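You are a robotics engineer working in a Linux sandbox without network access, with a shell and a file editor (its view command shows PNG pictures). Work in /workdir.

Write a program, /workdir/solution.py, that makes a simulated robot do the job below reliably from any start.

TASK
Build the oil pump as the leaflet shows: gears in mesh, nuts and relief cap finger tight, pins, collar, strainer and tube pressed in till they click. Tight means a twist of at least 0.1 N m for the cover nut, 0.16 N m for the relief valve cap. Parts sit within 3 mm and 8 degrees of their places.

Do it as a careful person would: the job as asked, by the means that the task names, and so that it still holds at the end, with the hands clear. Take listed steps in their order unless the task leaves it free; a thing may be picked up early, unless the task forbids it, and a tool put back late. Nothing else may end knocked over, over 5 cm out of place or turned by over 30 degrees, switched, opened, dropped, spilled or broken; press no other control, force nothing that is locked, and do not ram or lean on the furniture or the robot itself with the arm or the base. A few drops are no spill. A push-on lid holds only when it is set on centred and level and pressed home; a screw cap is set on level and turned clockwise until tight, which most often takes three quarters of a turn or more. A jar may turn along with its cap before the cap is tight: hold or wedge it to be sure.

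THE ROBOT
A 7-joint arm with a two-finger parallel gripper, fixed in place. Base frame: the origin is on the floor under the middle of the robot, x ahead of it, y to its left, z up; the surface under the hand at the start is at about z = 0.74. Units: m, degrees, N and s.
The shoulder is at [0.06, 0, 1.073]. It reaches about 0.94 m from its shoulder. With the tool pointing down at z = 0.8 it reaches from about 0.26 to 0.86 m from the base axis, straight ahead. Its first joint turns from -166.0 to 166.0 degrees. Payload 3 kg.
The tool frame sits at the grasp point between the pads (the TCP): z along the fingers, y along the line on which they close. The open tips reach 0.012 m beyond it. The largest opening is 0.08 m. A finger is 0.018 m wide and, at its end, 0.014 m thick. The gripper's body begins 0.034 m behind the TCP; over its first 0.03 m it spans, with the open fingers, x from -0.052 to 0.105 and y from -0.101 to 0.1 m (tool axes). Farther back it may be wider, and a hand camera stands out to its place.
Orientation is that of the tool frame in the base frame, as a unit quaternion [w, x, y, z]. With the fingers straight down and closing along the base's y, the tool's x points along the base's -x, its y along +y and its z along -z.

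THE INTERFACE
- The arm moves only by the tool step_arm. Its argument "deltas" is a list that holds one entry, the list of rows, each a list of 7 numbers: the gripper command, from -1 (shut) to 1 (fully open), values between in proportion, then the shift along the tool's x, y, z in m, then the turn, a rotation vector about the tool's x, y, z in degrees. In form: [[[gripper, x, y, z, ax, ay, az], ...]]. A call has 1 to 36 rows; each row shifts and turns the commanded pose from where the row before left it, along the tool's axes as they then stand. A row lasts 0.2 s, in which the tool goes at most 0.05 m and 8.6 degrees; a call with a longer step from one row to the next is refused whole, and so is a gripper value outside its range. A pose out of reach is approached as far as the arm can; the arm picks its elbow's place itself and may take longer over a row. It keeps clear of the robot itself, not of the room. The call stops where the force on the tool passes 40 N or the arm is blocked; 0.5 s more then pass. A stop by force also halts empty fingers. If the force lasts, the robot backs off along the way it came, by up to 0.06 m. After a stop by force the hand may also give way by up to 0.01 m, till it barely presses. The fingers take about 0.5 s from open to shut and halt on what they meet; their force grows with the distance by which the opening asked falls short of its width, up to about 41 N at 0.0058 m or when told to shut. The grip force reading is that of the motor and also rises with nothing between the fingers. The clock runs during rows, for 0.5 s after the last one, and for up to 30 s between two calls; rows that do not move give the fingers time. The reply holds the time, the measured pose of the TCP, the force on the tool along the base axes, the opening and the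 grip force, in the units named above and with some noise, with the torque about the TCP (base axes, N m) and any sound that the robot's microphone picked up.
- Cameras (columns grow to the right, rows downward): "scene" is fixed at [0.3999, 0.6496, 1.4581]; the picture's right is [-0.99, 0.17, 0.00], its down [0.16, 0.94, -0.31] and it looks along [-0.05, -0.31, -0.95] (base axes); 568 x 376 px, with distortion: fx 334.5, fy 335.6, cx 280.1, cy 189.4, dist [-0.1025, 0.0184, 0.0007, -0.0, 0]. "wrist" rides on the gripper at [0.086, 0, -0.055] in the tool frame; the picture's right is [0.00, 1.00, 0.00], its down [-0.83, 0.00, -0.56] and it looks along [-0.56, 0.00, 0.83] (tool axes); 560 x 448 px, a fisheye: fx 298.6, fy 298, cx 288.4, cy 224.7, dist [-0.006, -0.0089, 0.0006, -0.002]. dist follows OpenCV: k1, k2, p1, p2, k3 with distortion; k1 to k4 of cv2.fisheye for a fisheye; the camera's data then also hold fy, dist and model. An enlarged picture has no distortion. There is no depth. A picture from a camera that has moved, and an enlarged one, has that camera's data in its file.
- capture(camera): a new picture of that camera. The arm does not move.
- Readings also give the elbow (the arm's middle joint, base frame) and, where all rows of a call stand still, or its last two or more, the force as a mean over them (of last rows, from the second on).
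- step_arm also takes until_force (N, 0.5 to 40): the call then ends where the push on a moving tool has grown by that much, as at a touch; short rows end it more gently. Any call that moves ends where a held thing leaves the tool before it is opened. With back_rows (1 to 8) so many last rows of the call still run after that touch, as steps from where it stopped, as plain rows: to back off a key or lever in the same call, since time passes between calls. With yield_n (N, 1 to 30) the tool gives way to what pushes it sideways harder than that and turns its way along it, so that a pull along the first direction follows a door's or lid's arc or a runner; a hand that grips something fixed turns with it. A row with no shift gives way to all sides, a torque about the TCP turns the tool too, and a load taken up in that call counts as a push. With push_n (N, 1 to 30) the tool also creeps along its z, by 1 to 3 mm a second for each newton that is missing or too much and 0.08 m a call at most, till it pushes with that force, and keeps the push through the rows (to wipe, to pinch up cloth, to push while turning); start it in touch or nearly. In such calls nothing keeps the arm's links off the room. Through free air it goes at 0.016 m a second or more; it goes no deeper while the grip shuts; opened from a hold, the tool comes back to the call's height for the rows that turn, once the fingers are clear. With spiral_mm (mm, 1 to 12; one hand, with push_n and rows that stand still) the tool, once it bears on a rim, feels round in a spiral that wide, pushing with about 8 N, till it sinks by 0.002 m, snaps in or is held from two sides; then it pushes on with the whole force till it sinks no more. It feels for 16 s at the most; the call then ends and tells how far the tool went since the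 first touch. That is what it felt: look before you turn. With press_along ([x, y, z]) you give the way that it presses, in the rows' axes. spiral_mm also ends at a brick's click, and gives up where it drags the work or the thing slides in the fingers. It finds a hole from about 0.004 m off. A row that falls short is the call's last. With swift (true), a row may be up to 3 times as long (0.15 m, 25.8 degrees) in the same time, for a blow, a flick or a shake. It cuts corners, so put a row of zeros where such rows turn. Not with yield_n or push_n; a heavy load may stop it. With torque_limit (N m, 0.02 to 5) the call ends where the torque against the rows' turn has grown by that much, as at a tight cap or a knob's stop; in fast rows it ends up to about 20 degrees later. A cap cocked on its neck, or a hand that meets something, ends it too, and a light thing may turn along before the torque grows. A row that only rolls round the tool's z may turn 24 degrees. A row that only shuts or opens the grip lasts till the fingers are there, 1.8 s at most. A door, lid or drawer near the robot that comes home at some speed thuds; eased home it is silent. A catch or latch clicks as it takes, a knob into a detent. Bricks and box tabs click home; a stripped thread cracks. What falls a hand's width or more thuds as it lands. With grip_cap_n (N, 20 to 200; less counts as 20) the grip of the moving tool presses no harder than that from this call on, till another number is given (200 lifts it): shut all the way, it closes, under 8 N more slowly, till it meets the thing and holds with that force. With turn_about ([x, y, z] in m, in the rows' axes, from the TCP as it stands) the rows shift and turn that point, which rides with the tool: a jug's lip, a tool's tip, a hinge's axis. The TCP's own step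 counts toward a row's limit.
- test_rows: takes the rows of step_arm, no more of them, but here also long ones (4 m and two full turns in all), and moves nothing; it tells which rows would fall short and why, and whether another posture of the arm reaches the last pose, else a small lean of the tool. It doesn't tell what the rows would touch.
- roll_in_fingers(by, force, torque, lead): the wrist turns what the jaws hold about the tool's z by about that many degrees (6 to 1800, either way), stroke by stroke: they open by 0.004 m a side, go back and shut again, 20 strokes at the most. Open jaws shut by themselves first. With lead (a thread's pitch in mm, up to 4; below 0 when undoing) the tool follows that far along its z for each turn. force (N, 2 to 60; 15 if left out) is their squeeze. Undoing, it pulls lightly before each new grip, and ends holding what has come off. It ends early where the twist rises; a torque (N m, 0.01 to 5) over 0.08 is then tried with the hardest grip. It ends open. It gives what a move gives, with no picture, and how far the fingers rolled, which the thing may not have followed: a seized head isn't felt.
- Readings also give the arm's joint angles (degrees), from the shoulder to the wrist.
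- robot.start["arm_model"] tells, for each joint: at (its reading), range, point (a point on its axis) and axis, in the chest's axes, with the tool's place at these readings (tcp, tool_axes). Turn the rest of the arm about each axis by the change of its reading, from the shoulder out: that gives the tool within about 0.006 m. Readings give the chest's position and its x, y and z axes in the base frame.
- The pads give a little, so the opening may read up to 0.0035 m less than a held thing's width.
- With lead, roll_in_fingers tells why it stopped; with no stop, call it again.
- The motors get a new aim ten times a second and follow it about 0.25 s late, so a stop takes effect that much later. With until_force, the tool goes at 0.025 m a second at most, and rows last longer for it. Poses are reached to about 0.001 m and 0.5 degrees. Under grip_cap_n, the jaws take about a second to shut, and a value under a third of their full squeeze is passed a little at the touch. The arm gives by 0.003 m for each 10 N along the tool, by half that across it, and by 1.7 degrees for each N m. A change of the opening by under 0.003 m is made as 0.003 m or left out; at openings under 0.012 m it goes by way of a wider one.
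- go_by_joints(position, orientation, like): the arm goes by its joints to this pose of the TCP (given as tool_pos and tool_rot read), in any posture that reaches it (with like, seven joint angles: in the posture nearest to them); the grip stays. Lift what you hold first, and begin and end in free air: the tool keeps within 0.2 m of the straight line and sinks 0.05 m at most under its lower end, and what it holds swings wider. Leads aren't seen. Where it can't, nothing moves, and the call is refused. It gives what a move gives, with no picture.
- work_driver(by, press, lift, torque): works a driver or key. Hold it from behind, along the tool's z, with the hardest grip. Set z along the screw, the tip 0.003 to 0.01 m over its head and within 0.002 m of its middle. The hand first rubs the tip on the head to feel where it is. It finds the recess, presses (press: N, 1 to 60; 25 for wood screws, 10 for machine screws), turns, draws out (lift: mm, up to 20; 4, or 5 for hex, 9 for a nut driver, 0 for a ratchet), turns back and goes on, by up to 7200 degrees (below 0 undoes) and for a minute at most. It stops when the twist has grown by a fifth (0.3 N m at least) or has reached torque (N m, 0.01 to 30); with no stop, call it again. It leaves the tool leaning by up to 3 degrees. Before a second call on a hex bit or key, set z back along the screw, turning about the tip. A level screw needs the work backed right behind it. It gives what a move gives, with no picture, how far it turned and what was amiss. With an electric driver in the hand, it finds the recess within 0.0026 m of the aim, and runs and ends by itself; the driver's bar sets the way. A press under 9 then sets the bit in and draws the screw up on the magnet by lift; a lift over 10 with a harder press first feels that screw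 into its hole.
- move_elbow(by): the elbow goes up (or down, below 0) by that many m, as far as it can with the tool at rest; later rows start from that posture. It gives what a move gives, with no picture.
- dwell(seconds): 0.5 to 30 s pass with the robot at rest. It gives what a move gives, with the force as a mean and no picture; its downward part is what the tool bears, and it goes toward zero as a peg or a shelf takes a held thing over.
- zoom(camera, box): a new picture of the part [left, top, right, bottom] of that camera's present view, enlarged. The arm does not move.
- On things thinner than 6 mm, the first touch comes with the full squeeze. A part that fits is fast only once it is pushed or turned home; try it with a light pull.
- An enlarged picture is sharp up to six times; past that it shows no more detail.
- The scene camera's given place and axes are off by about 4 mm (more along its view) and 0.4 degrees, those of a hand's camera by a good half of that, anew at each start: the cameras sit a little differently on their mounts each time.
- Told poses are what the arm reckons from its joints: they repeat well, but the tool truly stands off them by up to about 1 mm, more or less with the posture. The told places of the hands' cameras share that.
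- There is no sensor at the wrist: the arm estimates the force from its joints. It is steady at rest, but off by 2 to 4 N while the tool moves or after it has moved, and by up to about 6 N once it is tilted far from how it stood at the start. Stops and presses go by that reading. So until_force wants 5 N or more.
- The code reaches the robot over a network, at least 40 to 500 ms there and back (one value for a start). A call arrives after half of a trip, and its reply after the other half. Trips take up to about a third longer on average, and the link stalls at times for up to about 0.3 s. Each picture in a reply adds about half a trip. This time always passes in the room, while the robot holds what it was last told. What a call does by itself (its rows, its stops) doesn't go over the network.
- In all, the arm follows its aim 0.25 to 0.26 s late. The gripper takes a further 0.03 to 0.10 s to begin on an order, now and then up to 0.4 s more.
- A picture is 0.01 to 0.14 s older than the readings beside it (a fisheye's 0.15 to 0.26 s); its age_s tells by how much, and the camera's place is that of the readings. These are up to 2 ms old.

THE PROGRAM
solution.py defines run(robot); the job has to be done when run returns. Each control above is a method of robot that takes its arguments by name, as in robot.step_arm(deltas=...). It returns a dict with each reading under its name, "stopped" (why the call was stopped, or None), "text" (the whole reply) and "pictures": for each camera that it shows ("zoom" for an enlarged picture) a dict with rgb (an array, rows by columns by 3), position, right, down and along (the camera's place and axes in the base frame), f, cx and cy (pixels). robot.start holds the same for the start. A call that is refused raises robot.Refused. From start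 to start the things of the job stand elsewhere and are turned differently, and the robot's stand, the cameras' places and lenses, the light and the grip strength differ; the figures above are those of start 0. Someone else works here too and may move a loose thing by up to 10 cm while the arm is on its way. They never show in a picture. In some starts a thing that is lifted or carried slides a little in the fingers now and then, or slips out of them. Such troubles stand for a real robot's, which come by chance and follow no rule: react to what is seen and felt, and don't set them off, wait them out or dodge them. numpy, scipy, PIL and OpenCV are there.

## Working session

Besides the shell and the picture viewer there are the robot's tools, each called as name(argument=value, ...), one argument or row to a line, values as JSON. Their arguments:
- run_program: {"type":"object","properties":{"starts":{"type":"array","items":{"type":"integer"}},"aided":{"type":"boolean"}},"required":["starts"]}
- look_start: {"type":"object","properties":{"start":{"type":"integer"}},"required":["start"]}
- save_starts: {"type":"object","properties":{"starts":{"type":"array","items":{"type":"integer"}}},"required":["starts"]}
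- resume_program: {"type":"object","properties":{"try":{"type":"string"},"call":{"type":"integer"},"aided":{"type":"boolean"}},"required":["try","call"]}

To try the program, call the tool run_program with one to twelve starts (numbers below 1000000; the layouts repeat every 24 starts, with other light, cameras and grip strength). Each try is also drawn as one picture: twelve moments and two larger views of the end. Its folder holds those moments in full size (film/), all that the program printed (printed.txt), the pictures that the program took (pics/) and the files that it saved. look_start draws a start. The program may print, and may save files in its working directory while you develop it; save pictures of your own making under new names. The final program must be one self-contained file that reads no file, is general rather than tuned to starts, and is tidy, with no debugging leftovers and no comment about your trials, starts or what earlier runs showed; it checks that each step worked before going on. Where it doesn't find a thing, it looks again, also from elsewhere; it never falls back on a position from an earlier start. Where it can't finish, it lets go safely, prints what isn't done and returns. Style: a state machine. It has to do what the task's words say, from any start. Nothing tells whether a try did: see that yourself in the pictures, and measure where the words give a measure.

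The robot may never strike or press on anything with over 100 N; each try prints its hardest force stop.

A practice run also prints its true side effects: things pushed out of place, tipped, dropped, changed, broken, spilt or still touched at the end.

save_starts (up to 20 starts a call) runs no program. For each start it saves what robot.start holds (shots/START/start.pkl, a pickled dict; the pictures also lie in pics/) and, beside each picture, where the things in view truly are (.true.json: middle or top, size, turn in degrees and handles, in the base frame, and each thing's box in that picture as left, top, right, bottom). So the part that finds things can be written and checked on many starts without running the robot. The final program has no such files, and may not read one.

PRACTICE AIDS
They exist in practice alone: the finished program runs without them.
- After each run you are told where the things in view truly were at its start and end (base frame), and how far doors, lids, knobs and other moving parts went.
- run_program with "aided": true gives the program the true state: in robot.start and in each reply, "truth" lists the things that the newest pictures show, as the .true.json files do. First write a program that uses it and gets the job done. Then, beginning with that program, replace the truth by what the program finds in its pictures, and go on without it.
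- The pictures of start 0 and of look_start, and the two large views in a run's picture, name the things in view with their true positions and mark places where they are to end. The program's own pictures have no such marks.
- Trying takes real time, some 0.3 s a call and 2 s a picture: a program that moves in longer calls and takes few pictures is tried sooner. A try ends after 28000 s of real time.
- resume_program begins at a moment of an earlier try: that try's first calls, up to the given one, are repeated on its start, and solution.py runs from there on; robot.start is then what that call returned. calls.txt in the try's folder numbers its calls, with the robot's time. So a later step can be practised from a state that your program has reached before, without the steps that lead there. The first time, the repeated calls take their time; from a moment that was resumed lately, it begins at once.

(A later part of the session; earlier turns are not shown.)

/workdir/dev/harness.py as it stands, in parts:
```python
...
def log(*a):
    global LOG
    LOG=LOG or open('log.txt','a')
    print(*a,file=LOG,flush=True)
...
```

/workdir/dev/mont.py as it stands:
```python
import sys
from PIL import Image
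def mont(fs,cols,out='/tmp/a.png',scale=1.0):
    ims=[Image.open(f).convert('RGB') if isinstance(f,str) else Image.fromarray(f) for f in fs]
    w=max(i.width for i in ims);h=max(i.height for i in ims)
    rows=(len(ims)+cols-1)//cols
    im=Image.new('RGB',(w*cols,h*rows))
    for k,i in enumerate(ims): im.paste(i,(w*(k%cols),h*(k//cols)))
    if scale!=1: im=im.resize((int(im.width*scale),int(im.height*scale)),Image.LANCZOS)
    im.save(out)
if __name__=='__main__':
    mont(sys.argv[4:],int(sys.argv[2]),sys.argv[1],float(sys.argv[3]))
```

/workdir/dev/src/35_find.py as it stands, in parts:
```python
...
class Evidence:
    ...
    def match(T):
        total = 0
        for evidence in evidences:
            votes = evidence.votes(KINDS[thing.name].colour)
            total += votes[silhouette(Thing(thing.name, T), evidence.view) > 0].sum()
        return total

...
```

```bash
cd /workdir; cp -r dev/src /workdir/dev/src_025; cat > dev/sumlog.py <<'E'
import sys,re,glob
def nums(s): return [float(x) for x in re.findall(r'-?\d+\.?\d*(?:e-?\d+)?',s)]
for pat in sys.argv[1:]:
  for d in sorted(glob.glob(f'/workdir/runs/{pat}*')):
    print('==',d.split('/')[-1]);last='';times=[]
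    for l in open(d+'/log.txt'):
        l=l.rstrip()
        m=re.match(r'\[(\d+) t(\d+)\] (.*)',l)
        if m: last=f'[{m[1]} t{m[2]}]'
        if m and 'check -> CHOOSE' in l: times.append(int(m[2]))
        out=None
        if any(k in l for k in('TROUBLE','CRASH','REFUSED','Traceback','  File','Error','END fitted','-> SEARCH','search ->','-> FINISH','SHIFT','NOTE')): out=l[:230]
        elif 'missing [' in l and 'missing []' not in l: out=l
        elif 'passed its limit' in l or 'left the tool' in l or 'blocked' in l or 'thud' in l or 'short' in l or 'crack' in l: out=re.sub(r" \{.*?\} p "," p ",l)[:230]
        elif "'spiral_mm'" in l and "'push_n': 8" in l: out=last+' spiral '+l[l.index('} p')+2:][:45]
        elif l.startswith(' measure'):
            v=nums(l[l.index(' q '):l.index('yaw')])
            if (v[0]<0.7 or abs(v[3]-v[4])>1.2) and 'plunger' not in l: out=last+l[:150]
        elif l.startswith(' inspect'):
            v=nums(l[l.index('support'):l.index('centre in')])
            if v[0]<0.65 or max(map(abs,v[1:4]))>1.5 or max(map(abs,v[4:7]))>4: out=last+re.sub(r'(\d\.\d\d)\d+',r'\1',l[:l.index('centre in')]+l[l.index('lean'):])[:200]
        elif l.startswith(' body'):
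            v=nums(l)
            if 'False' in l or v[-1]<0.65 or max(map(abs,v[:3]))>1: out=last+l
        elif l.startswith(' inserted'):
            v=nums(l)
            if max(map(abs,v[1:3]))>1: out=last+l
        if out: print(out)
    print('step times',[b-a for a,b in zip([0]+times,times)])
E
python3 dev/sumlog.py 025
```

```text
== 025_start0
[113 t172] measure pin q 0.56 [54.87  0.04 34.75] home 34 yaw 0.3 truth [424. 432. 785.] yaw 163.0 tilt 3 {'foot_top_z': [0.774, 0.796]}
[113 t172] measure pin q 0.47 [55.   -0.   35.36] home 34 yaw 0.1 truth [424. 432. 785.] yaw 163.0 tilt 3 {'foot_top_z': [0.774, 0.796]}
[113 t172] measure pin q 0.87 [54.98 -0.02 39.27] home 34 yaw 0.5 truth [424. 432. 785.] yaw 163.0 tilt 3 {'foot_top_z': [0.774, 0.796]}
[182 t245] grasp TROUBLE the fingers missed the pin
[187 t250] step 1 approach -> SEARCH cpu 0.3
[248 t314] step 1 search -> CHOOSE cpu 5.3
[248 t314] step 1 choose -> APPROACH cpu 0.1 pin q0.78 at [164.7 815.  746.7] lean 90.2 SHIFT joints [ 79.  71.   5.  55.  12.  39. -46.]
[274 t348] inspect pin support 0.80 moved [-0.76  0.11  1.9 ] turned [0.01 8.63 0.13] lean 81.7 truth [139. 490. 776.] yaw -22.0 tilt 89 {'foot_top_z': [0.76, 0.78]}
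[471 t590] spiral p [385.2 469.4 810.7] F [0.  0.  2.6] M [-0.0
[638 t1389] inspect spring support 0.78 moved [-1.54  0.01  1.63] turned [-0.02 -0.04 -0.24] lean 0.2 truth [416. 535. 826.] yaw 60.0 tilt 3 {'foot_top_z': [0.81, 0.84]}
[647 t1398] spiral p [416.2 536.5 810.4] F [1.6 0.7 7.9] M [0.03
[647 t1398] inserted spring to 38.6 at [-2.19  1.38]
[652 t1411] measure spring q 0.57 [-24.99  68.05  35.99] home 36 yaw -0.9 truth [416. 536. 791.] yaw 61.0 tilt 0 {'foot_top_z': [0.776, 0.806]}
[652 t1411] measure spring q 0.71 [-25.    68.05  39.51] home 36 yaw 0.6 truth [416. 536. 791.] yaw 61.0 tilt 0 {'foot_top_z': [0.776, 0.806]}
[652 t1411] measure spring q 0.80 [-25.01  67.98  33.21] home 36 yaw -0.4 truth [416. 536. 791.] yaw 61.0 tilt 0 {'foot_top_z': [0.776, 0.806]}
[688 t1548] measure cap q 0.96 [-25.05  68.2   48.73] home 47.5 yaw -21.2 truth [416. 536. 800.] yaw -6.0 tilt 0 {'foot_top_z': [0.788, 0.812]}
[716 t1581] measure sprocket q 0.69 [-19.82   0.16  71.2 ] home 71.2 yaw 5.5 truth [371. 484. 819.] yaw 92.0 tilt 0 {'foot_top_z': [0.811, 0.828]}
[814 t1692] step 16 choose -> APPROACH cpu 0.2 strainer q0.91 at [732.1 510.6 760.7] lean 76.2 SHIFT joints [32. 68.  8. 59. 19. 39. 24.]
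[895 t1788] step 17 choose -> FINISH cpu 0.0
END fitted 17 real 3237 cpu 117
step times [230, 178, 68, 55, 33, 42, 179, 187, 188, 188, 30, 40, 131, 33, 39, 71, 96]
== 025_start1
[115 t204] step 1 choose -> APPROACH cpu 0.3 pin q0.76 at [211.4 688.8 755.6] lean 90.2 SHIFT joints [77. 53. -0. 85. -0. 42. 75.]
[119 t210] inspect pin support 0.92 moved [-0.11  0.   -0.14] turned [-0.13 -6.97  0.15] lean 89.4 truth [211. 688. 784.] yaw -85.0 tilt 90 {'foot_top_z': [0.77, 0.79]}
[126 t219] inspect pin support 0.87 moved [ 0.02 -0.03  0.14] turned [ 0.12 -4.68  0.03] lean 89.4 truth [-39. 688. 772.] yaw -30.0 tilt 90 {'foot_top_z': [0.76, 0.77]}
[140 t241] inspect pin support 0.90 moved [ 0.57 -0.07  0.23] turned [-0.11  4.08 -0.34] lean 86.2 truth [-37. 689. 776.] yaw 22.0 tilt 90 {'foot_top_z': [0.76, 0.78]}
[350 t554] inspect nut support 0.86 moved [-2.03 -0.02  1.1 ] turned [-0.09  1.24  0.2 ] lean 1.5 truth [517. 594. 776.] yaw -48.0 tilt 0 {'foot_top_z': [0.77, 0.78]}
[357 t563] inspect nut support 0.85 moved [-0.23  0.02  0.26] turned [-0.08 -4.22  0.08] lean 4.2 truth [357. 553. 831.] yaw -155.0 tilt 1 {'foot_top_z': [0.82, 0.83]}
[365 t576] spiral p [355.4 556.7 817. ] F [-0.9 -0.7  8. ] M [ 
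[365 t576] inserted nut to 59.4 at [ 2.69 -0.89]
[491 t1392] inserted nut to 60.7 at [ 0.46 -1.94]
[531 t1602] inspect spring support 0.80 moved [-2.2  -0.26  1.54] turned [-0.   -0.03  0.15] lean 0.4 truth [ 38. 739. 785.] yaw 97.0 tilt 1 {'foot_top_z': [0.77, 0.8]}
[551 t1632] measure spring q 0.86 [-24.95  68.08  33.51] home 36 yaw -0.7 truth [377. 471. 791.] yaw 105.0 tilt 0 {'foot_top_z': [0.776, 0.806]}
[623 t1831] inserted sprocket to 70.9 at [ 0.25 -1.1 ]
[628 t1840] measure sprocket q 0.61 [-19.86  -0.07  71.77] home 71.2 yaw 2.1 truth [426. 521. 819.] yaw -136.0 tilt 1 {'foot_top_z': [0.81, 0.828]}
[779 t2063] step 17 choose -> FINISH cpu 0.0
END fitted 17 real 3655 cpu 106
step times [204, 106, 85, 37, 73, 42, 200, 197, 418, 199, 36, 36, 167, 42, 50, 83, 88]
== 025_start2
[121 t201] grasp TROUBLE the fingers missed the pin
[126 t206] step 1 approach -> SEARCH cpu 0.3
[133 t216] step 1 search -> CHOOSE cpu 0.7
[180 t284] measure pin q 0.51 [-55.1   -0.05  34.19] home 34 yaw 0.4 truth [500. 527. 785.] yaw 11.0 tilt 177 {'foot_top_z': [0.774, 0.796]}
[180 t284] measure pin q 0.58 [-55.03  -0.01  35.26] home 34 yaw -0.3 truth [500. 527. 785.] yaw 11.0 tilt 177 {'foot_top_z': [0.774, 0.796]}
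[180 t284] measure pin q 0.84 [-55.05   0.    41.61] home 34 yaw 0.6 truth [500. 527. 785.] yaw 11.0 tilt 177 {'foot_top_z': [0.774, 0.796]}
   [292 t415.9] step_arm 2 p [534.1 458.8 808.7] F [ 0.  -0.7  3.7] M [ 0.01 -0.27  0.01] w 0.0 g 0 stopped in row 2: the force on the tool passed its limit at 40 N (the readings are from af {'heard': 'snap'}
[324 t454] step 4 choose -> APPROACH cpu 0.3 drive gear q0.68 at [452.7 699.  760.3] lean 109.4 SHIFT joints [  65.   66.   -3.   62.   -9.   45. -124.]
   [333 t469.2] step_arm 2 p [423.2 690.2 802.4] F [-0.9  0.7  1.2] M [-0.1  -0.18 -0.07] w 0.0 g 25 stopped in row 2: the held thing left the tool; the commanded pose is now the measured one
[335 t470] grasp TROUBLE the drive gear slipped out of the fingers
[337 t473] step 4 recover -> SEARCH cpu 0.0
[341 t477] step 4 search -> CHOOSE cpu 1.0
[341 t477] step 4 choose -> APPROACH cpu 0.2 drive gear q0.59 at [441.8 710.1 765.4] lean 90.1 SHIFT joints [ 63.  68.   0.  51.   0.  60. -44.]
[351 t492] inspect drive gear support 0.69 moved [ 0.31 -0.11  3.69] turned [-0.07  2.26 -0.39] lean 91.1 truth [166. 709. 785.] yaw 108.0 tilt 91 {'foot_top_z': [0.75, 0.81]}
[366 t512] step 4 approach -> SEARCH cpu 0.4
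[373 t521] step 4 search -> CHOOSE cpu 2.0
[383 t538] inspect drive gear support 0.66 moved [-0.94  0.06  2.16] turned [ 0.08  4.31 -0.01] lean 4.3 truth [ 91. 717. 810.] yaw 76.0 tilt 4 {'foot_top_z': [0.76, 0.85]}
[420 t590] measure drive gear q 0.64 [-20.14  -0.03   8.45] home 7.7 yaw -0.6 truth [515. 496. 793.] yaw 43.0 tilt 0 {'foot_top_z': [0.748, 0.838]}
[442 t617] spiral p [524.9 476.2 811.8] F [-2.2 -1.3  5.2] M [-
[449 t634] measure cover q 0.60 [ 0.06 -0.15 44.05] home 43.8 yaw 0.2 truth [524. 477. 797.] yaw -65.0 tilt 0 {'foot_top_z': [0.784, 0.81]}
[485 t831] inspect nut support 0.93 moved [-1.7   0.02  0.19] turned [ 0.06 -0.96  0.01] lean 1.4 truth [510. 249. 776.] yaw -128.0 tilt 0 {'foot_top_z': [0.77, 0.78]}
[500 t851] inserted nut to 60.5 at [0.34 1.18]
[523 t1046] inspect nut support 0.89 moved [-2.28  0.12  1.36] turned [ 0.1  -1.49  0.06] lean 1.6 truth [528. 536. 830.] yaw 160.0 tilt 1 {'foot_top_z': [0.82, 0.83]}
[534 t1059] spiral p [529.2 536.7 817.2] F [-0.1  0.6  7.3] M [-
[534 t1059] inserted nut to 58.9 at [-0.44  3.23]
[639 t1554] spiral p [575.3 528.5 810.5] F [-2.4 -0.7  6.2] M [-
[682 t1609] inspect cap support 0.86 moved [ 0.62 -0.05  1.73] turned [0.07 2.37 0.08] lean 2.4 truth [574. 529. 830.] yaw 100.0 tilt 1 {'foot_top_z': [0.81, 0.84]}
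[864 t1944] inspect strainer support 0.93 moved [-1.33  0.63  2.08] turned [-0.28  1.37 -1.35] lean 68.0 truth: none
   [882 t1969.1] step_arm 4 p [586.1 291.1 830.7] F [-0.1  0.9  0.6] M [-0.05 -0.08 -0.04] w 67.8 g 0  {'out of reach, approached as far as the arm can': 'row 4 (row 4: the arm is stretched; short by 0.006 m and 0.0 degrees)'}
[882 t1969] approach TROUBLE there is no clear way for the arm
[919 t2016] step 17 choose -> FINISH cpu 0.0
END fitted 17 real 3495 cpu 117
step times [186, 163, 71, 34, 137, 45, 190, 206, 205, 262, 65, 32, 132, 67, 69, 75, 77]
== 025_start7
[68 t116] inspect pin support 0.88 moved [ 1.05  0.18 -0.05] turned [0.05 4.9  0.15] lean 84.8 truth [228. 768. 777.] yaw 58.0 tilt 90 {'foot_top_z': [0.77, 0.78]}
[75 t124] inspect pin support 0.96 moved [-0.79  0.05 -0.65] turned [-0.07 -4.72 -0.2 ] lean 4.7 truth [-46. 618. 775.] yaw 147.0 tilt 175 {'foot_top_z': [0.76, 0.78]}
[114 t178] step 1 choose -> APPROACH cpu 0.5 pin q0.65 at [117.5 406.9 747.3] lean 90.2 SHIFT joints [  82.   23.   -0.  151.   -0.    7. -113.]
[181 t262] measure pin q 0.56 [-55.16  -0.04  33.37] home 34 yaw 0.9 truth [444. 538. 785.] yaw 82.0 tilt 179 {'foot_top_z': [0.774, 0.796]}
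[181 t262] measure pin q 0.61 [-55.07  -0.03  33.64] home 34 yaw 0.3 truth [444. 538. 785.] yaw 82.0 tilt 179 {'foot_top_z': [0.774, 0.796]}
[181 t262] measure pin q 0.78 [-54.99  -0.14  37.44] home 34 yaw -0.1 truth [444. 538. 785.] yaw 82.0 tilt 179 {'foot_top_z': [0.774, 0.796]}
[418 t674] inspect nut support 0.82 moved [0.07 0.01 0.09] turned [ 0.01 -4.23 -0.16] lean 4.3 truth [425. 560. 830.] yaw 51.0 tilt 4 {'foot_top_z': [0.82, 0.83]}
[467 t1069] inspect nut support 0.89 moved [0.05 0.01 0.06] turned [ 0.06 -4.29 -0.05] lean 4.3 truth [459. 512. 829.] yaw 21.0 tilt 4 {'foot_top_z': [0.82, 0.83]}
   [500 t1280.1] go_by_joints  p [486.5 323.2 849.2] F [-2.1  4.8 -0.4] M [-0.41 -0.08 -0.04] w 0.0 g 28 the held thing left the tool; the commanded pose is now the measured one
[500 t1280] align TROUBLE the arm was stopped on its way
[502 t1282] step 9 recover -> SEARCH cpu 0.0
[509 t1290] step 9 search -> CHOOSE cpu 1.2
[591 t1746] inspect spring support 0.78 moved [ 0.68  0.25 -0.96] turned [ 0.09 -8.04  0.72] lean 10.6 truth [233. 425. 785.] yaw -122.0 tilt 1 {'foot_top_z': [0.77, 0.8]}
[682 t1951] grasp TROUBLE the fingers missed the collar
[687 t1956] step 14 approach -> SEARCH cpu 0.3
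[694 t1963] step 14 search -> CHOOSE cpu 0.8
[731 t2004] step 15 choose -> APPROACH cpu 0.2 tube q0.81 at [485.7 405.7 752.6] lean 93.1 SHIFT joints [ 28.  39.  17. 124.  22.   5. -63.]
[820 t2113] inspect strainer support 0.93 moved [-0.37  0.2   1.82] turned [-0.16  2.73 -0.09] lean 2.9 truth [705.  98. 807.] yaw 99.0 tilt 1 {'foot_top_z': [0.76, 0.84]}
[870 t2172] step 17 choose -> FINISH cpu 0.0
END fitted 17 real 4090 cpu 114
step times [178, 142, 68, 36, 31, 34, 173, 393, 209, 446, 32, 29, 136, 32, 65, 94, 74]
```

```bash
cd /workdir; f(){ awk -v a=$2 -v b=$3 '{ if (match($0,/^ *\[[0-9]+ t/)) {s=substr($0,RSTART,RLENGTH); gsub(/[^0-9]/,"",s); n=s+0} if (n>=a && n<=b) print }' runs/$1/log.txt | cut -c1-${4:-280}; }; declare -f f > dev/f.sh; f 025_start1 340 372; echo; f 025_start1 450 480; echo ==7; f 025_start7 410 440; f 025_start7 525 560
```

```text
[340 t534] step 5 align -> INSERT cpu 1.1 
   [342 t542.7] step_arm 30 {'until_force': 6} p [412.8 535.8 811.8] F [-0.5 -1.8 -2.2] M [ 0.23 -0.07  0.36] w 28.1 g 37 stopped in row 30: the force on the tool changed by as much as was asked; the commanded po 
 inserted cover to 44.4 at [ 0.07 -0.79]
[344 t546] step 5 insert -> CHECK cpu 0.0 
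 measure cover q 0.78 [ 0.04 -0.41 44.3 ] home 43.8 yaw -0.2 truth [413. 536. 797.] yaw 130.0 tilt 0 {'foot_top_z': [0.784, 0.81]}
[346 t547] step 6 check -> CHOOSE cpu 0.5 
[346 t547] step 6 choose -> APPROACH cpu 0.0 nut q0.72 at [518.4 594.3 747.2] lean 0.4 FIT joints [  52.   62.   -0.   69.   -0.   49. -162.]
 sight nut q0.72 at [518.4 594.3 747.2] lean 0.4 -> nut q0.92 at [517.8 594.1 747.2] lean 0.5 truth [518. 594. 746.] yaw -48.0 tilt 0 {'foot_top_z': [0.74, 0.752]}
[350 t554] step 6 approach -> GRASP cpu 0.3 
 inspect nut support 0.8679778125900625 moved [-2.03 -0.02  1.1 ] turned [-0.09  1.24  0.2 ] centre in tool [-2.15 -0.03  9.93] world [515.7  592.36 775.76] lean 1.5 truth [517. 594. 776.] yaw -48.0 tilt 0 {'foot_top_z': [0.77, 0.782]}
[357 t563] step 6 grasp -> ALIGN cpu 0.5 
 body True [0.15 0.31 0.  ] 0.00 support 0.73
 inspect nut support 0.8559003782378767 moved [-0.23  0.02  0.26] turned [-0.08 -4.22  0.08] centre in tool [-2.37 -0.01 10.19] world [356.6  555.81 830.62] lean 4.2 truth [357. 553. 831.] yaw -155.0 tilt 1 {'foot_top_z': [0.824, 0.837]}
[365 t576] step 6 align -> INSERT cpu 0.9 
   [367 t579.2] step_arm 8 {'until_force': 6} p [357.2 554.2 824.7] F [-0.4 -0.4  2.3] M [ 0.03 -0.05  0.15] w 12.2 g 37 stopped in row 5: the force on the tool changed by as much as was asked; the commanded pos 
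   [368 t583.5] step_arm 8 {'push_n': 8, 'spiral_mm': 3, 'press_along': [-0.04664139523899112, 0.0009766993167107663, 0.9989112204338307]} p [355.4 556.7 817. ] F [-0.9 -0.7  8. ] M [ 0.18 -0.11  0.22] w 12.2 g 36 stopped in row 8: it sank and bears again, or is held from two sid
 inserted nut to 59.4 at [ 2.69 -0.89]
[370 t586] step 6 insert -> SCREW cpu 0.0 

   [451 t1230.6] roll_in_fingers  {'by': 396.2465210119685, 'force': 18, 'torque': 0.15, 'lead': 1.25} p [423.4 476.9 808.9] F [-2.5 -0.6  0.7] M [-0.02 -0.25  0.07] w 22.7 g 0  {'fingers rolled': 396.0, 'strokes': 3}
[452 t1232] step 8 screw -> CHECK cpu 0.0 
 measure nut q 0.95 [-51.99  30.26  53.42] home 53.8 yaw 13.7 truth [424. 476. 800.] yaw 144.0 tilt 0 {'foot_top_z': [0.794, 0.806]}
[454 t1234] step 8 check -> SCREW cpu 0.3 
   [458 t1268.7] roll_in_fingers  {'by': 430.14852512157677, 'force': 18, 'torque': 0.15, 'lead': 1.25} p [423.4 476.8 809. ] F [-0.4 -0.1  0.9] M [ 0.02 -0.05  0.06] w 22.7 g 0 the twist at the wrist rose to the torque asked for {'fingers rolled': 71.0, 'strokes': 4}
   [459 t1289.8] roll_in_fingers  {'by': 359.14852512157677, 'force': 18, 'torque': 0.15, 'lead': 1.25} p [423.  476.7 809. ] F [-1.7 -1.5  2.1] M [ 0.23 -0.1   0.11] w 21.6 g 0 the twist at the wrist rose to the torque asked for {'fingers rolled': 61.0, 'strokes': 4}
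   [460 t1320.6] roll_in_fingers  {'by': 298.14852512157677, 'force': 18, 'torque': 0.15, 'lead': 1.25} p [423.2 476.6 809.4] F [-2.3 -1.4  1.7] M [ 0.08 -0.18  0.13] w 20.9 g 0 the twist at the wrist rose to the torque asked for {'fingers rolled': 123.0, 'strokes': 5}
   [461 t1339.5] roll_in_fingers  {'by': 175.14852512157677, 'force': 18, 'torque': 0.15, 'lead': 1.25} p [422.4 476.9 809.5] F [-0.1 -1.6 -0. ] M [ 0.17 -0.03  0.02] w 21.6 g 0  {'fingers rolled': 175.0, 'strokes': 3}
[462 t1341] step 8 screw -> CHECK cpu 0.2 
 measure nut q 0.97 [-52.12  30.15  53.01] home 53.8 yaw 11.4 truth [424. 476. 800.] yaw 142.0 tilt 0 {'foot_top_z': [0.794, 0.806]}
[464 t1342] step 8 check -> SCREW cpu 0.3 
   [468 t1359.2] roll_in_fingers  {'by': 312.75955884187215, 'force': 18, 'torque': 0.15, 'lead': 1.25} p [423.8 476.8 808.6] F [-0.5 -1.4  2.2] M [0.07 0.08 0.29] w 21.6 g 0 the twist at the wrist rose to the torque asked for {'fingers rolled': 2.0, 'strokes': 2}
[469 t1361] step 8 screw -> CHECK cpu 0.0 
 measure nut q 0.97 [-52.15  30.18  53.42] home 53.8 yaw 11.6 truth [424. 476. 800.] yaw 142.0 tilt 0 {'foot_top_z': [0.794, 0.806]}
[471 t1362] step 9 check -> CHOOSE cpu 0.3 
[471 t1362] step 9 choose -> APPROACH cpu 0.0 nut q0.72 at [426.3 215.5 747.1] lean 0.2 FIT joints [ 30.  23.  -0. 149.  -0.   8.  87.]
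 sight nut q0.72 at [426.3 215.5 747.1] lean 0.2 -> nut q0.90 at [426.2 216.1 747.1] lean 0.1 truth [425. 216. 746.] yaw 156.0 tilt 0 {'foot_top_z': [0.74, 0.752]}
[475 t1368] step 9 approach -> GRASP cpu 0.4 
 inspect nut support 0.8927616166683211 moved [-1.38 -0.08  0.15] turned [ 0.   -1.15 -0.42] centre in tool [-1.51 -0.05  8.93] world [426.83 214.96 776.17] lean 1.3 truth [425. 216. 776.] yaw 156.0 tilt 0 {'foot_top_z': [0.77, 0.782]}
==7
[411 t666] step 7 approach -> GRASP cpu 0.4 
 inspect nut support 0.7756367145662044 moved [ 0.48  0.24 -0.78] turned [-0.04  3.79  0.01] centre in tool [0.45 0.22 7.72] world [378.53 277.98 777.33] lean 3.7 truth [380. 279. 776.] yaw 9.0 tilt 0 {'foot_top_z': [0.77, 0.782]}
[418 t674] step 7 grasp -> ALIGN cpu 0.5 
 body True [ 0.03 -0.02 -0.  ] 0.06 support 0.76
 inspect nut support 0.8241147352789894 moved [0.07 0.01 0.09] turned [ 0.01 -4.23 -0.16] centre in tool [0.52 0.23 7.81] world [423.62 559.23 830.66] lean 4.3 truth [425. 560. 830.] yaw 51.0 tilt 4 {'foot_top_z': [0.823, 0.836]}
[426 t683] step 7 align -> INSERT cpu 0.9 
   [428 t686.0] step_arm 8 {'until_force': 6} p [424.4 560.2 816.4] F [ 0.  -0.4 -0.4] M [ 0.07  0.19 -0.1 ] w 12.6 g 35 stopped in row 8: the force on the tool changed by as much as was asked; the commanded pos 
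 inserted nut to 61.4 at [0.46 0.28]
[428 t686] step 7 insert -> SCREW cpu 0.0 
   [431 t747.5] roll_in_fingers  {'by': 1800.0, 'force': 18, 'torque': 0.15, 'lead': 1.25} p [424.3 560.3 814.1] F [ 0.6  0.2 -1.1] M [ 0.13  0.19 -0.17] w 21.8 g 0  {'fingers rolled': 1050.0, 'strokes': 7}
   [432 t814.3] roll_in_fingers  {'by': 1688.5799743600342, 'force': 18, 'torque': 0.15, 'lead': 1.25} p [424.2 560.5 811. ] F [ 0.2 -1.2 -1.1] M [0.34 0.28 0.07] w 21.8 g 0  {'fingers rolled': 1080.0, 'strokes': 7}
   [433 t834.8] roll_in_fingers  {'by': 608.5799743600342, 'force': 18, 'torque': 0.15, 'lead': 1.25} p [424.  560.4 811. ] F [ 1.4 -0.3 -0.6] M [-0.06  0.5   0.06] w 21.8 g 0 the twist at the wrist rose to the torque asked for {'fingers rolled': 32.0, 'strokes': 2}
   [434 t858.7] roll_in_fingers  {'by': 576.5799743600342, 'force': 18, 'torque': 0.15, 'lead': 1.25} p [424.2 560.1 811. ] F [ 0.   1.5 -0.1] M [-0.23  0.05  0.01] w 21.8 g 0 the twist at the wrist rose to the torque asked for {'fingers rolled': 122.0, 'strokes': 5}
   [435 t880.3] roll_in_fingers  {'by': 454.57997436003416, 'force': 18, 'torque': 0.15, 'lead': 1.25} p [423.8 560.8 811.5] F [ 1.3 -0.1 -1. ] M [0.14 0.21 0.01] w 21.8 g 0 the twist at the wrist rose to the torque asked for {'fingers rolled': 61.0, 'strokes': 3}
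   [436 t910.4] roll_in_fingers  {'by': 393.57997436003416, 'force': 18, 'torque': 0.15, 'lead': 1.25} p [423.5 560.1 812. ] F [ 0.8  1.1 -0.6] M [-0.05  0.4  -0.03] w 22.2 g 0 the twist at the wrist rose to the torque asked for {'fingers rolled': 123.0, 'strokes': 6}
   [437 t939.2] roll_in_fingers  {'by': 270.57997436003416, 'force': 18, 'torque': 0.15, 'lead': 1.25} p [424.1 560.4 812.9] F [-0.   0.9 -1.4] M [ 0.07  0.08 -0.02] w 21.5 g 0 the twist at the wrist rose to the torque asked for {'fingers rolled': 61.0, 'strokes': 4}
   [438 t975.5] roll_in_fingers  {'by': 209.57997436003416, 'force': 18, 'torque': 0.15, 'lead': 1.25} p [424.3 560.  812.7] F [ 0.5 -0.3 -0.6] M [-0.09  0.04 -0.01] w 21.1 g 0  {'fingers rolled': 210.0, 'strokes': 6}
[439 t977] step 7 screw -> CHECK cpu 0.4 
 measure nut q 0.91 [-52.05 -29.96  53.39] home 53.8 yaw -4.6 truth [424. 560. 800.] yaw 31.0 tilt 0 {'foot_top_z': [0.794, 0.806]}
[527 t1310] step 9 align -> INSERT cpu 1.0 
   [529 t1313.3] step_arm 8 {'until_force': 6} p [339.2 498.3 816.9] F [1.  0.9 0. ] M [-0.09  0.25 -0.02] w 12.6 g 35 stopped in row 8: the force on the tool changed by as much as was asked; the commanded pos 
 inserted nut to 61.8 at [ 0.22 -0.31]
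[529 t1313] step 9 insert -> SCREW cpu 0.0 
   [532 t1374.8] roll_in_fingers  {'by': 1800.0, 'force': 18, 'torque': 0.15, 'lead': 1.25} p [340.3 499.1 813.9] F [ 1.3  1.1 -1.9] M [-0.17  0.28  0.24] w 21.8 g 0  {'fingers rolled': 1040.0, 'strokes': 7}
   [533 t1441.5] roll_in_fingers  {'by': 1794.2392254733254, 'force': 18, 'torque': 0.15, 'lead': 1.25} p [340.2 499.2 810.4] F [ 0.2  0.7 -0.2] M [0.09 0.23 0.17] w 21.8 g 0  {'fingers rolled': 1080.0, 'strokes': 7}
   [534 t1461.7] roll_in_fingers  {'by': 714.2392254733254, 'force': 18, 'torque': 0.15, 'lead': 1.25} p [340.1 499.5 810.6] F [ 0.5  1.2 -1. ] M [ 0.05  0.23 -0.03] w 21.8 g 0 the twist at the wrist rose to the torque asked for {'fingers rolled': 41.0, 'strokes': 2}
   [535 t1482.3] roll_in_fingers  {'by': 673.2392254733254, 'force': 18, 'torque': 0.15, 'lead': 1.25} p [339.7 498.8 810.3] F [ 0.4  1.3 -0.3] M [-0.09  0.17  0.03] w 21.8 g 0 the twist at the wrist rose to the torque asked for {'fingers rolled': 58.0, 'strokes': 4}
   [536 t1514.4] roll_in_fingers  {'by': 615.2392254733254, 'force': 18, 'torque': 0.15, 'lead': 1.25} p [340.2 499.2 810.5] F [ 0.   0.  -1.3] M [ 0.17  0.1  -0.07] w 21.8 g 0 the twist at the wrist rose to the torque asked for {'fingers rolled': 123.0, 'strokes': 5}
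   [537 t1535.0] roll_in_fingers  {'by': 492.2392254733254, 'force': 18, 'torque': 0.15, 'lead': 1.25} p [340.3 499.6 810.2] F [ 0.8  1.1 -1.3] M [0.   0.3  0.07] w 21.8 g 0 the twist at the wrist rose to the torque asked for {'fingers rolled': 61.0, 'strokes': 4}
   [538 t1549.0] roll_in_fingers  {'by': 431.2392254733254, 'force': 18, 'torque': 0.15, 'lead': 1.25} p [340.5 499.3 810.2] F [ 0.6  0.5 -1. ] M [ 0.05  0.24 -0.13] w 20.7 g 0 the twist at the wrist rose to the torque asked for {'fingers rolled': 64.0, 'strokes': 3}
   [539 t1577.3] roll_in_fingers  {'by': 367.2392254733254, 'force': 18, 'torque': 0.15, 'lead': 1.25} p [340.  499.5 810.7] F [0.9 0.6 0.2] M [-0.02  0.26 -0.02] w 21.5 g 0 the twist at the wrist rose to the torque asked for {'fingers rolled': 64.0, 'strokes': 4}
[540 t1579] step 9 screw -> CHECK cpu 0.4 
 measure nut q 0.96 [ 52.03 -30.03  53.73] home 53.8 yaw -18.5 truth [340. 499. 800.] yaw -43.0 tilt 0 {'foot_top_z': [0.794, 0.806]}
[542 t1580] step 9 check -> SCREW cpu 0.3 
   [546 t1605.3] roll_in_fingers  {'by': 521.0197635265672, 'force': 18, 'torque': 0.15, 'lead': 1.25} p [339.5 499.1 809.5] F [ 0.6  1.1 -0.7] M [-0.03  0.33  0.07] w 21.5 g 0 the twist at the wrist rose to the torque asked for {'fingers rolled': 61.0, 'strokes': 4}
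   [547 t1639.7] roll_in_fingers  {'by': 460.0197635265672, 'force': 18, 'torque': 0.15, 'lead': 1.25} p [339.4 499.9 808.9] F [-0.3  0.4 -0.2] M [0.11 0.24 0.03] w 21.1 g 0  {'fingers rolled': 460.0, 'strokes': 4}
[548 t1641] step 9 screw -> CHECK cpu 0.1 
 measure nut q 0.92 [ 51.7  -30.01  53.44] home 53.8 yaw -20.8 truth [340. 499. 800.] yaw -44.0 tilt 0 {'foot_top_z': [0.794, 0.806]}
[550 t1642] step 9 check -> SCREW cpu 0.3 
   [554 t1675.8] roll_in_fingers  {'by': 437.3570468142266, 'force': 18, 'torque': 0.15, 'lead': 1.25} p [339.5 499.1 809.1] F [-0.3  0.5 -0.7] M [-0.03  0.05 -0.06] w 23.7 g 0 the twist at the wrist rose to the torque asked for {'fingers rolled': 80.0, 'strokes': 4}
   [555 t1697.3] roll_in_fingers  {'by': 357.3570468142266, 'force': 18, 'torque': 0.15, 'lead': 1.25} p [339.8 499.1 809.2] F [-0.1  0.8 -0.7] M [0.   0.1  0.09] w 21.8 g 0 the twist at the wrist rose to the torque asked for {'fingers rolled': 61.0, 'strokes': 4}
   [556 t1707.8] roll_in_fingers  {'by': 296.3570468142266, 'force': 18, 'torque': 0.15, 'lead': 1.25} p [339.7 499.2 809.2] F [-0.2  0.5 -1. ] M [0.02 0.08 0.05] w 21.8 g 0 the twist at the wrist rose to the torque asked for {'fingers rolled': 1.0, 'strokes': 2}
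[557 t1709] step 9 screw -> CHECK cpu 0.1 
 measure nut q 0.91 [ 51.77 -30.17  53.45] home 53.8 yaw -23.2 truth [340. 499. 800.] yaw -44.0 tilt 0 {'foot_top_z': [0.794, 0.806]}
[559 t1710] step 10 check -> CHOOSE cpu 0.3 
[559 t1710] step 10 choose -> APPROACH cpu 0.2 plunger q0.63 at [101.1 458.2 752.1] lean 0.4 FIT joints [ 85.  24.  -0. 143.  -0.  13.   1.]
 sight plunger q0.63 at [101.1 458.2 752.1] lean 0.4 -> plunger q0.90 at [100.8 458.2 752.1] lean 0.3 truth [102. 459. 751.] yaw -125.0 tilt 0 {'foot_top_z': [0.74, 0.762]}
```

```bash
cd /workdir; cat > /tmp/insp.py <<'E'
import re,glob,sys,collections,numpy as np
def nums(s): return [float(x) for x in re.findall(r'-?\d+\.?\d*(?:e-?\d+)?',s)]
R=collections.defaultdict(list)
for d in sorted(glob.glob(f'/workdir/runs/{sys.argv[1]}*')):
    for l in open(d+'/log.txt'):
        if l.startswith(' inspect') and 'truth [' in l:
            name=l[9:l.index(' support')];v=nums(l[l.index('support'):l.index("{")])
            sup,mv,tr,c,wd,lean,truth,yaw,tilt=v[0],v[1:4],v[4:7],v[7:10],v[10:13],v[13],v[14:17],v[17],v[18]
            f=lambda a:min(a,180-a)
            R[name].append(f'{d[-1]}: s{sup:.2f} mv {mv[0]:5.1f} {mv[1]:5.1f} {mv[2]:5.1f} rot {tr[0]:5.1f} {tr[1]:5.1f} {tr[2]:5.1f} lean {f(lean):5.1f}/{f(tilt):3.0f} err '+' '.join(f'{a-b:5.1f}' for a,b in zip(wd,truth)))
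for k in sys.argv[2:]:
    print(k);print('\n'.join(R[k]))
E
python3 /tmp/insp.py 025 pin spring collar plunger
```

```text
pin
0: s0.88 mv   0.2   0.1   0.2 rot   0.0   2.8   0.1 lean  87.5/ 90 err   0.4   0.0   0.4
0: s0.94 mv   0.0  -0.0   0.1 rot   0.0   0.3   0.1 lean   1.9/  5 err  -0.2   0.4   0.6
0: s0.97 mv  -0.2   0.2  -0.3 rot  -0.7  -0.0   0.1 lean   0.8/  1 err   0.1   1.0   0.5
0: s0.95 mv   0.0  -0.1   0.0 rot   0.2  -0.0   0.1 lean   0.2/  1 err  -0.1   0.6   0.6
0: s0.92 mv  -0.2   0.0   0.2 rot  -0.2  -3.3   0.4 lean  89.9/ 90 err   0.0   0.8   0.3
0: s0.95 mv  -0.1   0.1  -0.1 rot  -0.0  -3.4   0.2 lean  90.0/ 90 err   0.1   1.0   0.1
0: s0.81 mv  -0.8   0.1   1.9 rot   0.0   8.6   0.1 lean  81.7/ 89 err  -0.6  -1.3  -1.0
0: s0.97 mv   0.0   0.0   0.1 rot  -0.0   0.5  -0.0 lean   0.5/  8 err   0.4   0.2  -1.4
0: s0.97 mv  -0.2   0.1  -0.2 rot  -0.0  -0.4   0.1 lean   0.7/  0 err   0.0  -0.1   0.8
0: s0.95 mv  -0.0   0.0  -0.0 rot   0.0  -0.2  -0.0 lean   0.2/  0 err   0.3   0.6   1.0
1: s0.95 mv  -0.6  -0.0  -0.6 rot  -0.0   0.7  -0.1 lean  89.6/ 90 err   0.2  -0.9   1.4
1: s0.99 mv   0.0  -0.0   0.0 rot  -0.0   0.3  -0.1 lean   7.6/  8 err  -0.7   0.3   0.9
1: s0.92 mv  -0.2   0.0  -0.3 rot   0.2  -0.2  -0.0 lean   0.7/  0 err   0.0   1.1   1.2
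1: s0.92 mv   0.0  -0.1   0.0 rot   0.1   0.0  -0.0 lean   0.2/  1 err   1.1   0.6   1.1
1: s0.93 mv  -0.1   0.0  -0.1 rot  -0.1  -7.0   0.1 lean  89.4/ 90 err   1.1   0.7   1.6
1: s0.87 mv   0.0  -0.0   0.1 rot   0.1  -4.7   0.0 lean  89.4/ 90 err   0.9   0.5   1.4
1: s0.90 mv   0.6  -0.1   0.2 rot  -0.1   4.1  -0.3 lean  86.2/ 90 err   0.2  -0.7   1.4
1: s0.94 mv  -0.4  -0.0  -0.6 rot   0.1  -3.1   0.2 lean   3.1/  4 err  -0.6  -0.8   1.4
1: s0.94 mv  -0.1  -0.1  -0.1 rot   0.6  -0.3  -0.0 lean   0.8/  1 err   0.4   0.2   1.4
1: s0.94 mv   0.0  -0.0   0.0 rot   0.1   0.0  -0.1 lean   0.1/  1 err   0.6   0.1   1.5
2: s0.87 mv  -0.3  -0.0  -0.3 rot   0.0  -0.3   0.1 lean  89.8/ 90 err   1.0   1.1   1.7
2: s0.99 mv   0.1  -0.1   0.2 rot  -0.0   0.7  -0.2 lean   9.3/ 10 err   0.7   1.2   1.0
2: s0.95 mv  -0.1  -0.1  -0.1 rot   0.6  -0.1  -0.1 lean   0.9/  1 err   1.6   0.9   1.6
2: s0.94 mv  -0.0   0.0  -0.0 rot   0.1  -0.1  -0.1 lean   0.3/  1 err   1.0  -0.2   1.1
2: s0.94 mv  -0.2  -0.1  -0.1 rot   0.1   1.4   0.6 lean  88.5/ 89 err   1.4   1.7   1.2
2: s1.00 mv  -0.0  -0.0  -0.0 rot   0.0   0.4   0.0 lean   7.7/  8 err   0.5   1.6   2.0
2: s0.96 mv  -0.0   0.1  -0.0 rot  -0.8  -1.1   0.0 lean   1.0/  1 err   1.2   1.5   1.5
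2: s0.93 mv   0.0  -0.0   0.0 rot  -0.1  -0.0   0.0 lean   0.0/  1 err   1.9   1.0   1.3
7: s0.88 mv   1.1   0.2  -0.1 rot   0.1   4.9   0.1 lean  84.8/ 90 err   1.1  -2.0  -0.4
7: s0.96 mv  -0.8   0.1  -0.7 rot  -0.1  -4.7  -0.2 lean   4.7/  5 err  -1.2  -1.0   1.5
7: s0.90 mv  -0.1   0.1  -0.1 rot   0.6  -1.6  -0.1 lean   1.4/  1 err  -0.7  -0.3   0.8
7: s0.91 mv   0.0   0.1   0.0 rot   0.2   0.4  -0.0 lean   0.6/  1 err  -0.6  -0.4   0.9
7: s0.90 mv  -0.1   0.2  -0.1 rot  -0.0  -0.3  -0.2 lean  89.8/ 90 err   0.1  -0.9   1.2
7: s0.95 mv   0.0   0.0   0.0 rot  -0.0   0.1  -0.2 lean  89.7/ 90 err  -0.6  -0.2   0.9
7: s0.80 mv   0.3   0.3   0.7 rot  -0.0   3.1   0.1 lean  87.2/ 90 err   0.5  -0.4   0.3
7: s0.98 mv  -0.3   0.0   0.8 rot  -0.1   2.1  -0.3 lean   0.5/  5 err  -0.5  -0.9   1.0
7: s0.93 mv   0.1   0.1   0.1 rot   0.7  -1.2  -0.1 lean   1.1/  1 err  -1.2   0.1   1.5
7: s0.94 mv   0.1   0.1   0.2 rot  -0.5  -0.1  -0.2 lean   0.4/  1 err  -1.2  -0.3   1.1
spring
0: s0.78 mv  -0.9   0.2  -0.6 rot  -0.0  -0.0  -0.2 lean   3.2/  1 err  -0.6   1.1   0.7
0: s0.79 mv  -1.5   0.0   1.6 rot  -0.0  -0.0  -0.2 lean   0.2/  3 err  -1.3   2.0  -1.0
1: s0.81 mv  -2.2  -0.3   1.5 rot  -0.0  -0.0   0.1 lean   0.4/  1 err   0.5   2.9  -0.8
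1: s0.82 mv   0.0   0.0   0.0 rot   0.0  -0.0   0.1 lean   0.2/  1 err   0.6   2.6  -0.6
2: s0.86 mv  -0.5  -0.1   0.5 rot   0.0   0.0   0.2 lean   0.5/  0 err   2.5   1.1   0.2
2: s0.85 mv  -1.3   0.2   1.4 rot  -0.0  -0.0   0.1 lean   0.1/  0 err   0.6   3.1  -0.5
7: s0.79 mv   0.7   0.2  -1.0 rot   0.1  -8.0   0.7 lean  10.6/  1 err  -1.1  -1.4   1.5
7: s0.88 mv  -0.0  -0.1  -0.0 rot   0.0  -0.0   0.1 lean   0.2/ 10 err  -0.9  -0.5   1.5
collar
0: s0.85 mv  -0.1   0.1  -0.2 rot  -0.2   0.1  -0.1 lean   0.1/  0 err  -0.1   1.2   0.8
0: s0.83 mv   0.0  -0.0   0.0 rot   0.1   0.1   0.0 lean   0.1/  0 err   0.4   0.8   0.5
1: s0.92 mv  -0.2   0.2  -0.3 rot  -2.3   3.0   0.1 lean   0.4/  0 err   1.1   0.6   1.0
1: s0.86 mv  -0.0   0.0  -0.0 rot  -0.2  -0.2   0.0 lean   0.3/  0 err  -0.0   1.2   1.6
2: s0.78 mv  -0.2  -0.1  -0.2 rot   0.3   0.1  -0.4 lean  34.8/ 35 err   0.2   0.5   1.1
2: s0.89 mv  -0.0   0.0  -0.0 rot  -0.2  -0.0   0.3 lean   2.0/  2 err   1.2   0.5   1.0
2: s0.86 mv  -0.1  -0.1  -0.1 rot   0.1  -0.0  -0.1 lean   0.2/  0 err   0.9   1.0   2.0
2: s0.80 mv   0.0   0.0   0.0 rot  -0.1  -0.0  -0.1 lean   0.2/  0 err   0.9   1.1   1.7
7: s0.86 mv   0.1   0.3   0.1 rot  -0.4   0.2  -0.1 lean   0.1/  0 err  -1.1  -1.1   1.1
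7: s0.84 mv  -0.0   0.0  -0.0 rot  -0.1   0.1  -0.0 lean   0.1/  0 err  -1.4  -0.8   1.3
plunger
0: s0.84 mv  -0.2   0.2  -0.3 rot   0.1  -0.2  -0.0 lean   0.1/  0 err  -0.7   0.7   0.5
0: s0.66 mv  -0.0  -0.1  -0.0 rot   0.2  -0.1  -0.0 lean   0.2/  0 err  -0.7   1.0   0.7
1: s0.74 mv   0.1  -0.2   0.2 rot   0.2  -0.2  -0.0 lean   0.3/  0 err   0.6   0.3   2.1
1: s0.77 mv   0.0   0.0   0.0 rot  -0.1   0.1  -0.0 lean   0.0/  0 err   0.1   0.3   2.0
2: s0.77 mv  -0.1  -0.0  -0.1 rot  -0.1  -0.3   0.0 lean   0.3/  0 err   1.0   0.6   1.5
2: s0.78 mv   0.0   0.0   0.0 rot   0.1   0.0  -0.1 lean   0.1/  0 err   0.9   0.9   1.3
2: s0.79 mv   0.0  -0.0   0.1 rot  -0.4  -0.4   0.0 lean   0.5/  0 err   1.4   0.9   1.2
2: s0.71 mv   0.0  -0.0   0.1 rot   0.1   0.5  -0.1 lean   0.5/  0 err   1.5   0.5   1.3
7: s0.78 mv   0.4   0.3   0.3 rot   0.0  -0.1  -0.1 lean   0.2/  0 err  -1.2   0.1  -0.0
7: s0.76 mv   0.0  -0.0   0.0 rot   0.2  -0.0  -0.0 lean   0.4/  0 err  -0.8  -0.6   0.9
```

```bash
cd /workdir; python3 /tmp/insp.py 025 nut spindle cap; python3 dev/mont.py /tmp/m.jpg 3 0.8 runs/025_start1/o0357_hand.jpg runs/025_start7/o0418_hand.jpg runs/025_start1/o0531_hand.jpg runs/025_start7/o0591_hand.jpg runs/025_start0/o0281_hand.jpg runs/025_start7/o0068_hand.jpg; ls runs/025_start7/o0*hand.jpg | head -3
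```

```text
nut
0: s0.93 mv  -0.9   0.0  -0.6 rot   0.0  -0.8  -0.0 lean   1.2/  0 err   0.7  -0.3   0.0
0: s0.92 mv   0.1   0.1   0.1 rot   0.1   0.4  -0.2 lean   0.6/  1 err   0.9   0.9  -0.1
0: s0.77 mv   0.1   0.1  -1.1 rot  -0.1   3.2   0.3 lean   3.4/  1 err  -0.8   0.3   0.9
0: s0.82 mv   0.1   0.0   0.1 rot   0.0  -3.8   0.1 lean   3.7/  3 err  -0.4   0.7   0.3
0: s0.92 mv  -0.2   0.1  -0.3 rot   0.1  -0.6  -0.0 lean   0.5/  0 err   0.3   0.8   0.0
0: s0.73 mv  -0.1  -0.0  -0.1 rot   0.1  -0.2  -0.0 lean   0.4/  0 err   0.2   1.1   0.3
0: s0.77 mv  -0.4   0.1  -0.3 rot  -0.2  -1.2   0.2 lean   1.0/  0 err   0.2   1.5   0.2
0: s0.78 mv  -0.3   0.0   0.2 rot  -0.1  -0.0   0.4 lean   0.0/  1 err  -0.2   1.4   0.6
1: s0.87 mv  -2.0  -0.0   1.1 rot  -0.1   1.2   0.2 lean   1.5/  0 err  -1.3  -1.6  -0.2
1: s0.86 mv  -0.2   0.0   0.3 rot  -0.1  -4.2   0.1 lean   4.2/  1 err  -0.4   2.8  -0.4
1: s0.88 mv  -0.2   0.0  -0.3 rot  -0.5  -0.5  -0.3 lean   0.7/  1 err   1.5   0.3   1.2
1: s0.91 mv   0.1  -0.0   0.1 rot  -0.3   0.2   0.2 lean   0.3/  1 err   1.3   0.6   1.4
1: s0.81 mv  -0.4  -0.1  -0.4 rot  -0.1  -1.1   0.3 lean   1.2/  0 err   0.8   0.7   1.2
1: s0.77 mv  -0.2   0.1   0.2 rot  -0.1   0.3   0.0 lean   0.5/  1 err   1.2   0.9   1.4
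1: s0.89 mv  -1.4  -0.1   0.1 rot   0.0  -1.1  -0.4 lean   1.3/  0 err   1.8  -1.0   0.2
1: s0.86 mv   0.0  -0.0   0.0 rot  -0.1  -0.2   0.1 lean   0.3/  1 err   1.9   1.3   0.3
2: s0.93 mv  -0.9  -0.1  -0.0 rot  -0.1  -2.0   0.2 lean   1.6/  0 err   1.8   0.8   1.5
2: s0.93 mv   0.0  -0.1   0.0 rot  -0.1  -0.1   0.0 lean   0.3/  2 err   2.3  -0.5   0.9
2: s0.94 mv  -1.7   0.0   0.2 rot   0.1  -1.0   0.0 lean   1.4/  0 err   2.2  -0.5   0.9
2: s0.94 mv   0.0   0.0   0.0 rot   0.1   0.0   0.1 lean   0.1/  1 err   2.2  -0.2   0.8
2: s0.94 mv  -1.3  -0.0   0.5 rot  -0.1  -1.1  -0.1 lean   1.6/  0 err   2.1  -1.0   0.7
2: s0.89 mv  -2.3   0.1   1.4 rot   0.1  -1.5   0.1 lean   1.6/  1 err   4.3   1.5  -0.3
2: s0.93 mv  -0.7  -0.1   0.1 rot  -0.2  -1.5   0.0 lean   1.3/  0 err   1.9  -0.2   1.3
2: s0.93 mv  -0.0  -0.0  -0.0 rot   0.1  -0.3  -0.1 lean   0.2/  2 err   2.4   0.6   0.5
7: s0.90 mv  -0.5   0.3  -0.7 rot  -0.4  -1.0   0.1 lean   1.4/  1 err  -0.8  -0.1   0.7
7: s0.81 mv  -0.0  -0.0   0.0 rot  -0.1  -0.0  -0.1 lean   0.2/  1 err  -1.0   0.1   0.9
7: s0.78 mv   0.5   0.2  -0.8 rot  -0.0   3.8   0.0 lean   3.7/  0 err  -1.5  -1.0   1.3
7: s0.82 mv   0.1   0.0   0.1 rot   0.0  -4.2  -0.2 lean   4.3/  4 err  -1.4  -0.8   0.7
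7: s0.73 mv  -0.1   0.2  -0.7 rot  -0.1   3.5   0.0 lean   4.1/  0 err  -1.4  -0.6   0.5
7: s0.89 mv   0.1   0.0   0.1 rot   0.1  -4.3  -0.1 lean   4.3/  4 err  -0.6  -1.1   0.8
7: s0.91 mv  -1.2   0.3  -0.5 rot  -0.1  -1.1  -0.1 lean   1.4/  0 err 160.0 -390.8 -22.4
7: s0.85 mv  -0.2   0.2  -0.3 rot  -0.1  -0.1  -0.0 lean   0.6/  0 err 130.1 -161.4 -15.5
7: s0.77 mv   0.0   0.0  -0.2 rot   0.0   4.0   0.1 lean   3.9/  0 err -35.9  47.4  30.9
spindle
0: s0.88 mv  -0.2   0.0  -0.2 rot  -0.0  -0.0  -0.0 lean  78.8/ 79 err  -0.8   0.9   0.7
0: s0.91 mv   0.0   0.1   0.0 rot  -0.1   0.5   0.2 lean   0.6/  0 err   0.1  -0.2   1.4
0: s0.95 mv  -0.1   0.5  -0.1 rot  -0.6  -0.2  -0.0 lean   0.7/  1 err  -0.6  -0.1   0.5
0: s0.89 mv   0.0  -0.1   0.0 rot   0.1  -0.2  -0.2 lean   0.4/  0 err  -0.1   0.3   0.4
1: s0.92 mv   0.1  -0.1   0.2 rot  -0.0   0.7  -0.0 lean  89.7/ 90 err  -0.5   0.5   1.6
1: s0.87 mv  -0.0   0.0  -0.0 rot  -0.0   0.1  -0.1 lean   0.1/  0 err  -0.4   0.6   1.0
1: s0.95 mv  -0.1  -0.0  -0.1 rot  -0.3  -0.1  -0.1 lean   0.4/  0 err   0.6   0.4   1.4
1: s0.81 mv   0.1   0.1  -0.1 rot   0.1  -0.5  -0.2 lean   0.6/  0 err  -0.1   0.4   1.6
2: s0.95 mv   0.0   0.1   0.0 rot  -0.0   0.1  -0.2 lean  89.3/ 90 err   2.1   0.3   1.5
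2: s0.72 mv   0.1  -0.0   0.1 rot  -0.1   0.0  -0.1 lean   0.0/  1 err   0.3   1.5   1.9
2: s0.82 mv   0.1  -0.2   0.1 rot  -0.1  -0.1   0.1 lean   0.3/  0 err   1.2   0.5   1.5
2: s0.88 mv   0.1   0.1   0.1 rot  -0.0  -0.1  -0.0 lean   0.2/  0 err   1.8   0.7   1.9
7: s0.97 mv  -0.0   0.3  -0.0 rot   0.0   0.2   0.1 lean  89.3/ 90 err  -1.1  -1.7   0.8
7: s0.89 mv  -0.4   0.0   0.2 rot   0.0   0.1   0.0 lean   0.3/  0 err  -1.9  -1.0   2.1
7: s0.94 mv  -0.1  -0.2  -0.2 rot   0.7  -0.4  -0.4 lean   0.9/  1 err  -1.2  -0.5   1.2
7: s0.88 mv   0.2   0.0  -0.2 rot  -0.1  -0.2  -0.0 lean   0.3/  0 err  -1.2  -0.9   0.8
cap
0: s0.93 mv   0.2   0.1  -0.3 rot  -0.1  -0.6  -0.2 lean   0.3/  0 err   0.2   1.5   1.0
0: s0.88 mv   0.4  -0.0  -0.5 rot   0.3   1.8   0.1 lean   2.0/  0 err   0.0   0.4   1.4
1: s0.91 mv  -0.1  -0.0  -1.1 rot  -0.0   1.6  -0.1 lean  19.5/ 20 err  -0.3  -0.2   1.5
1: s0.92 mv   0.0  -0.0   0.0 rot   0.1  -0.1   0.1 lean   0.3/  0 err  -0.3  -0.1   2.1
1: s0.91 mv  -0.3  -0.1  -0.4 rot   0.1  -0.7  -0.0 lean   0.7/  0 err  -0.4   0.9   1.8
1: s0.88 mv   0.1   0.0   0.1 rot   0.1   0.6  -0.0 lean   0.7/  1 err   1.0   1.0   1.9
2: s0.93 mv  -0.4  -0.0  -0.5 rot   0.2  -0.6   0.0 lean   0.6/  0 err   1.4   1.3   1.6
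2: s0.87 mv   0.6  -0.1   1.7 rot   0.1   2.4   0.1 lean   2.4/  1 err   1.4  -0.2   2.2
7: s0.94 mv  -0.2   0.2  -0.3 rot   0.0  -0.3  -0.1 lean   0.4/  0 err  -0.8  -0.4   1.5
7: s0.92 mv  -0.0   0.1  -0.0 rot  -0.1  -0.1  -0.3 lean   0.3/  1 err  -0.9  -0.7   1.0
runs/025_start7/o0075_hand.jpg
runs/025_start7/o0083_hand.jpg
runs/025_start7/o0099_hand.jpgTraceback (most recent call last):
  File "/workdir/dev/mont.py", line 12, in <module>
    mont(sys.argv[4:],int(sys.argv[2]),sys.argv[1],float(sys.argv[3]))
    ~~~~^^^^^^^^^^^^^^^^^^^^^^^^^^^^^^^^^^^^^^^^^^^^^^^^^^^^^^^^^^^^^^
  File "/workdir/dev/mont.py", line 4, in mont
    ims=[Image.open(f).convert('RGB') if isinstance(f,str) else Image.fromarray(f) for f in fs]
         ~~~~~~~~~~^^^
    fp = builtins.open(filename, "rb")
FileNotFoundError: [Errno 2] No such file or directory: 'runs/025_start1/o0531_hand.jpg'
```

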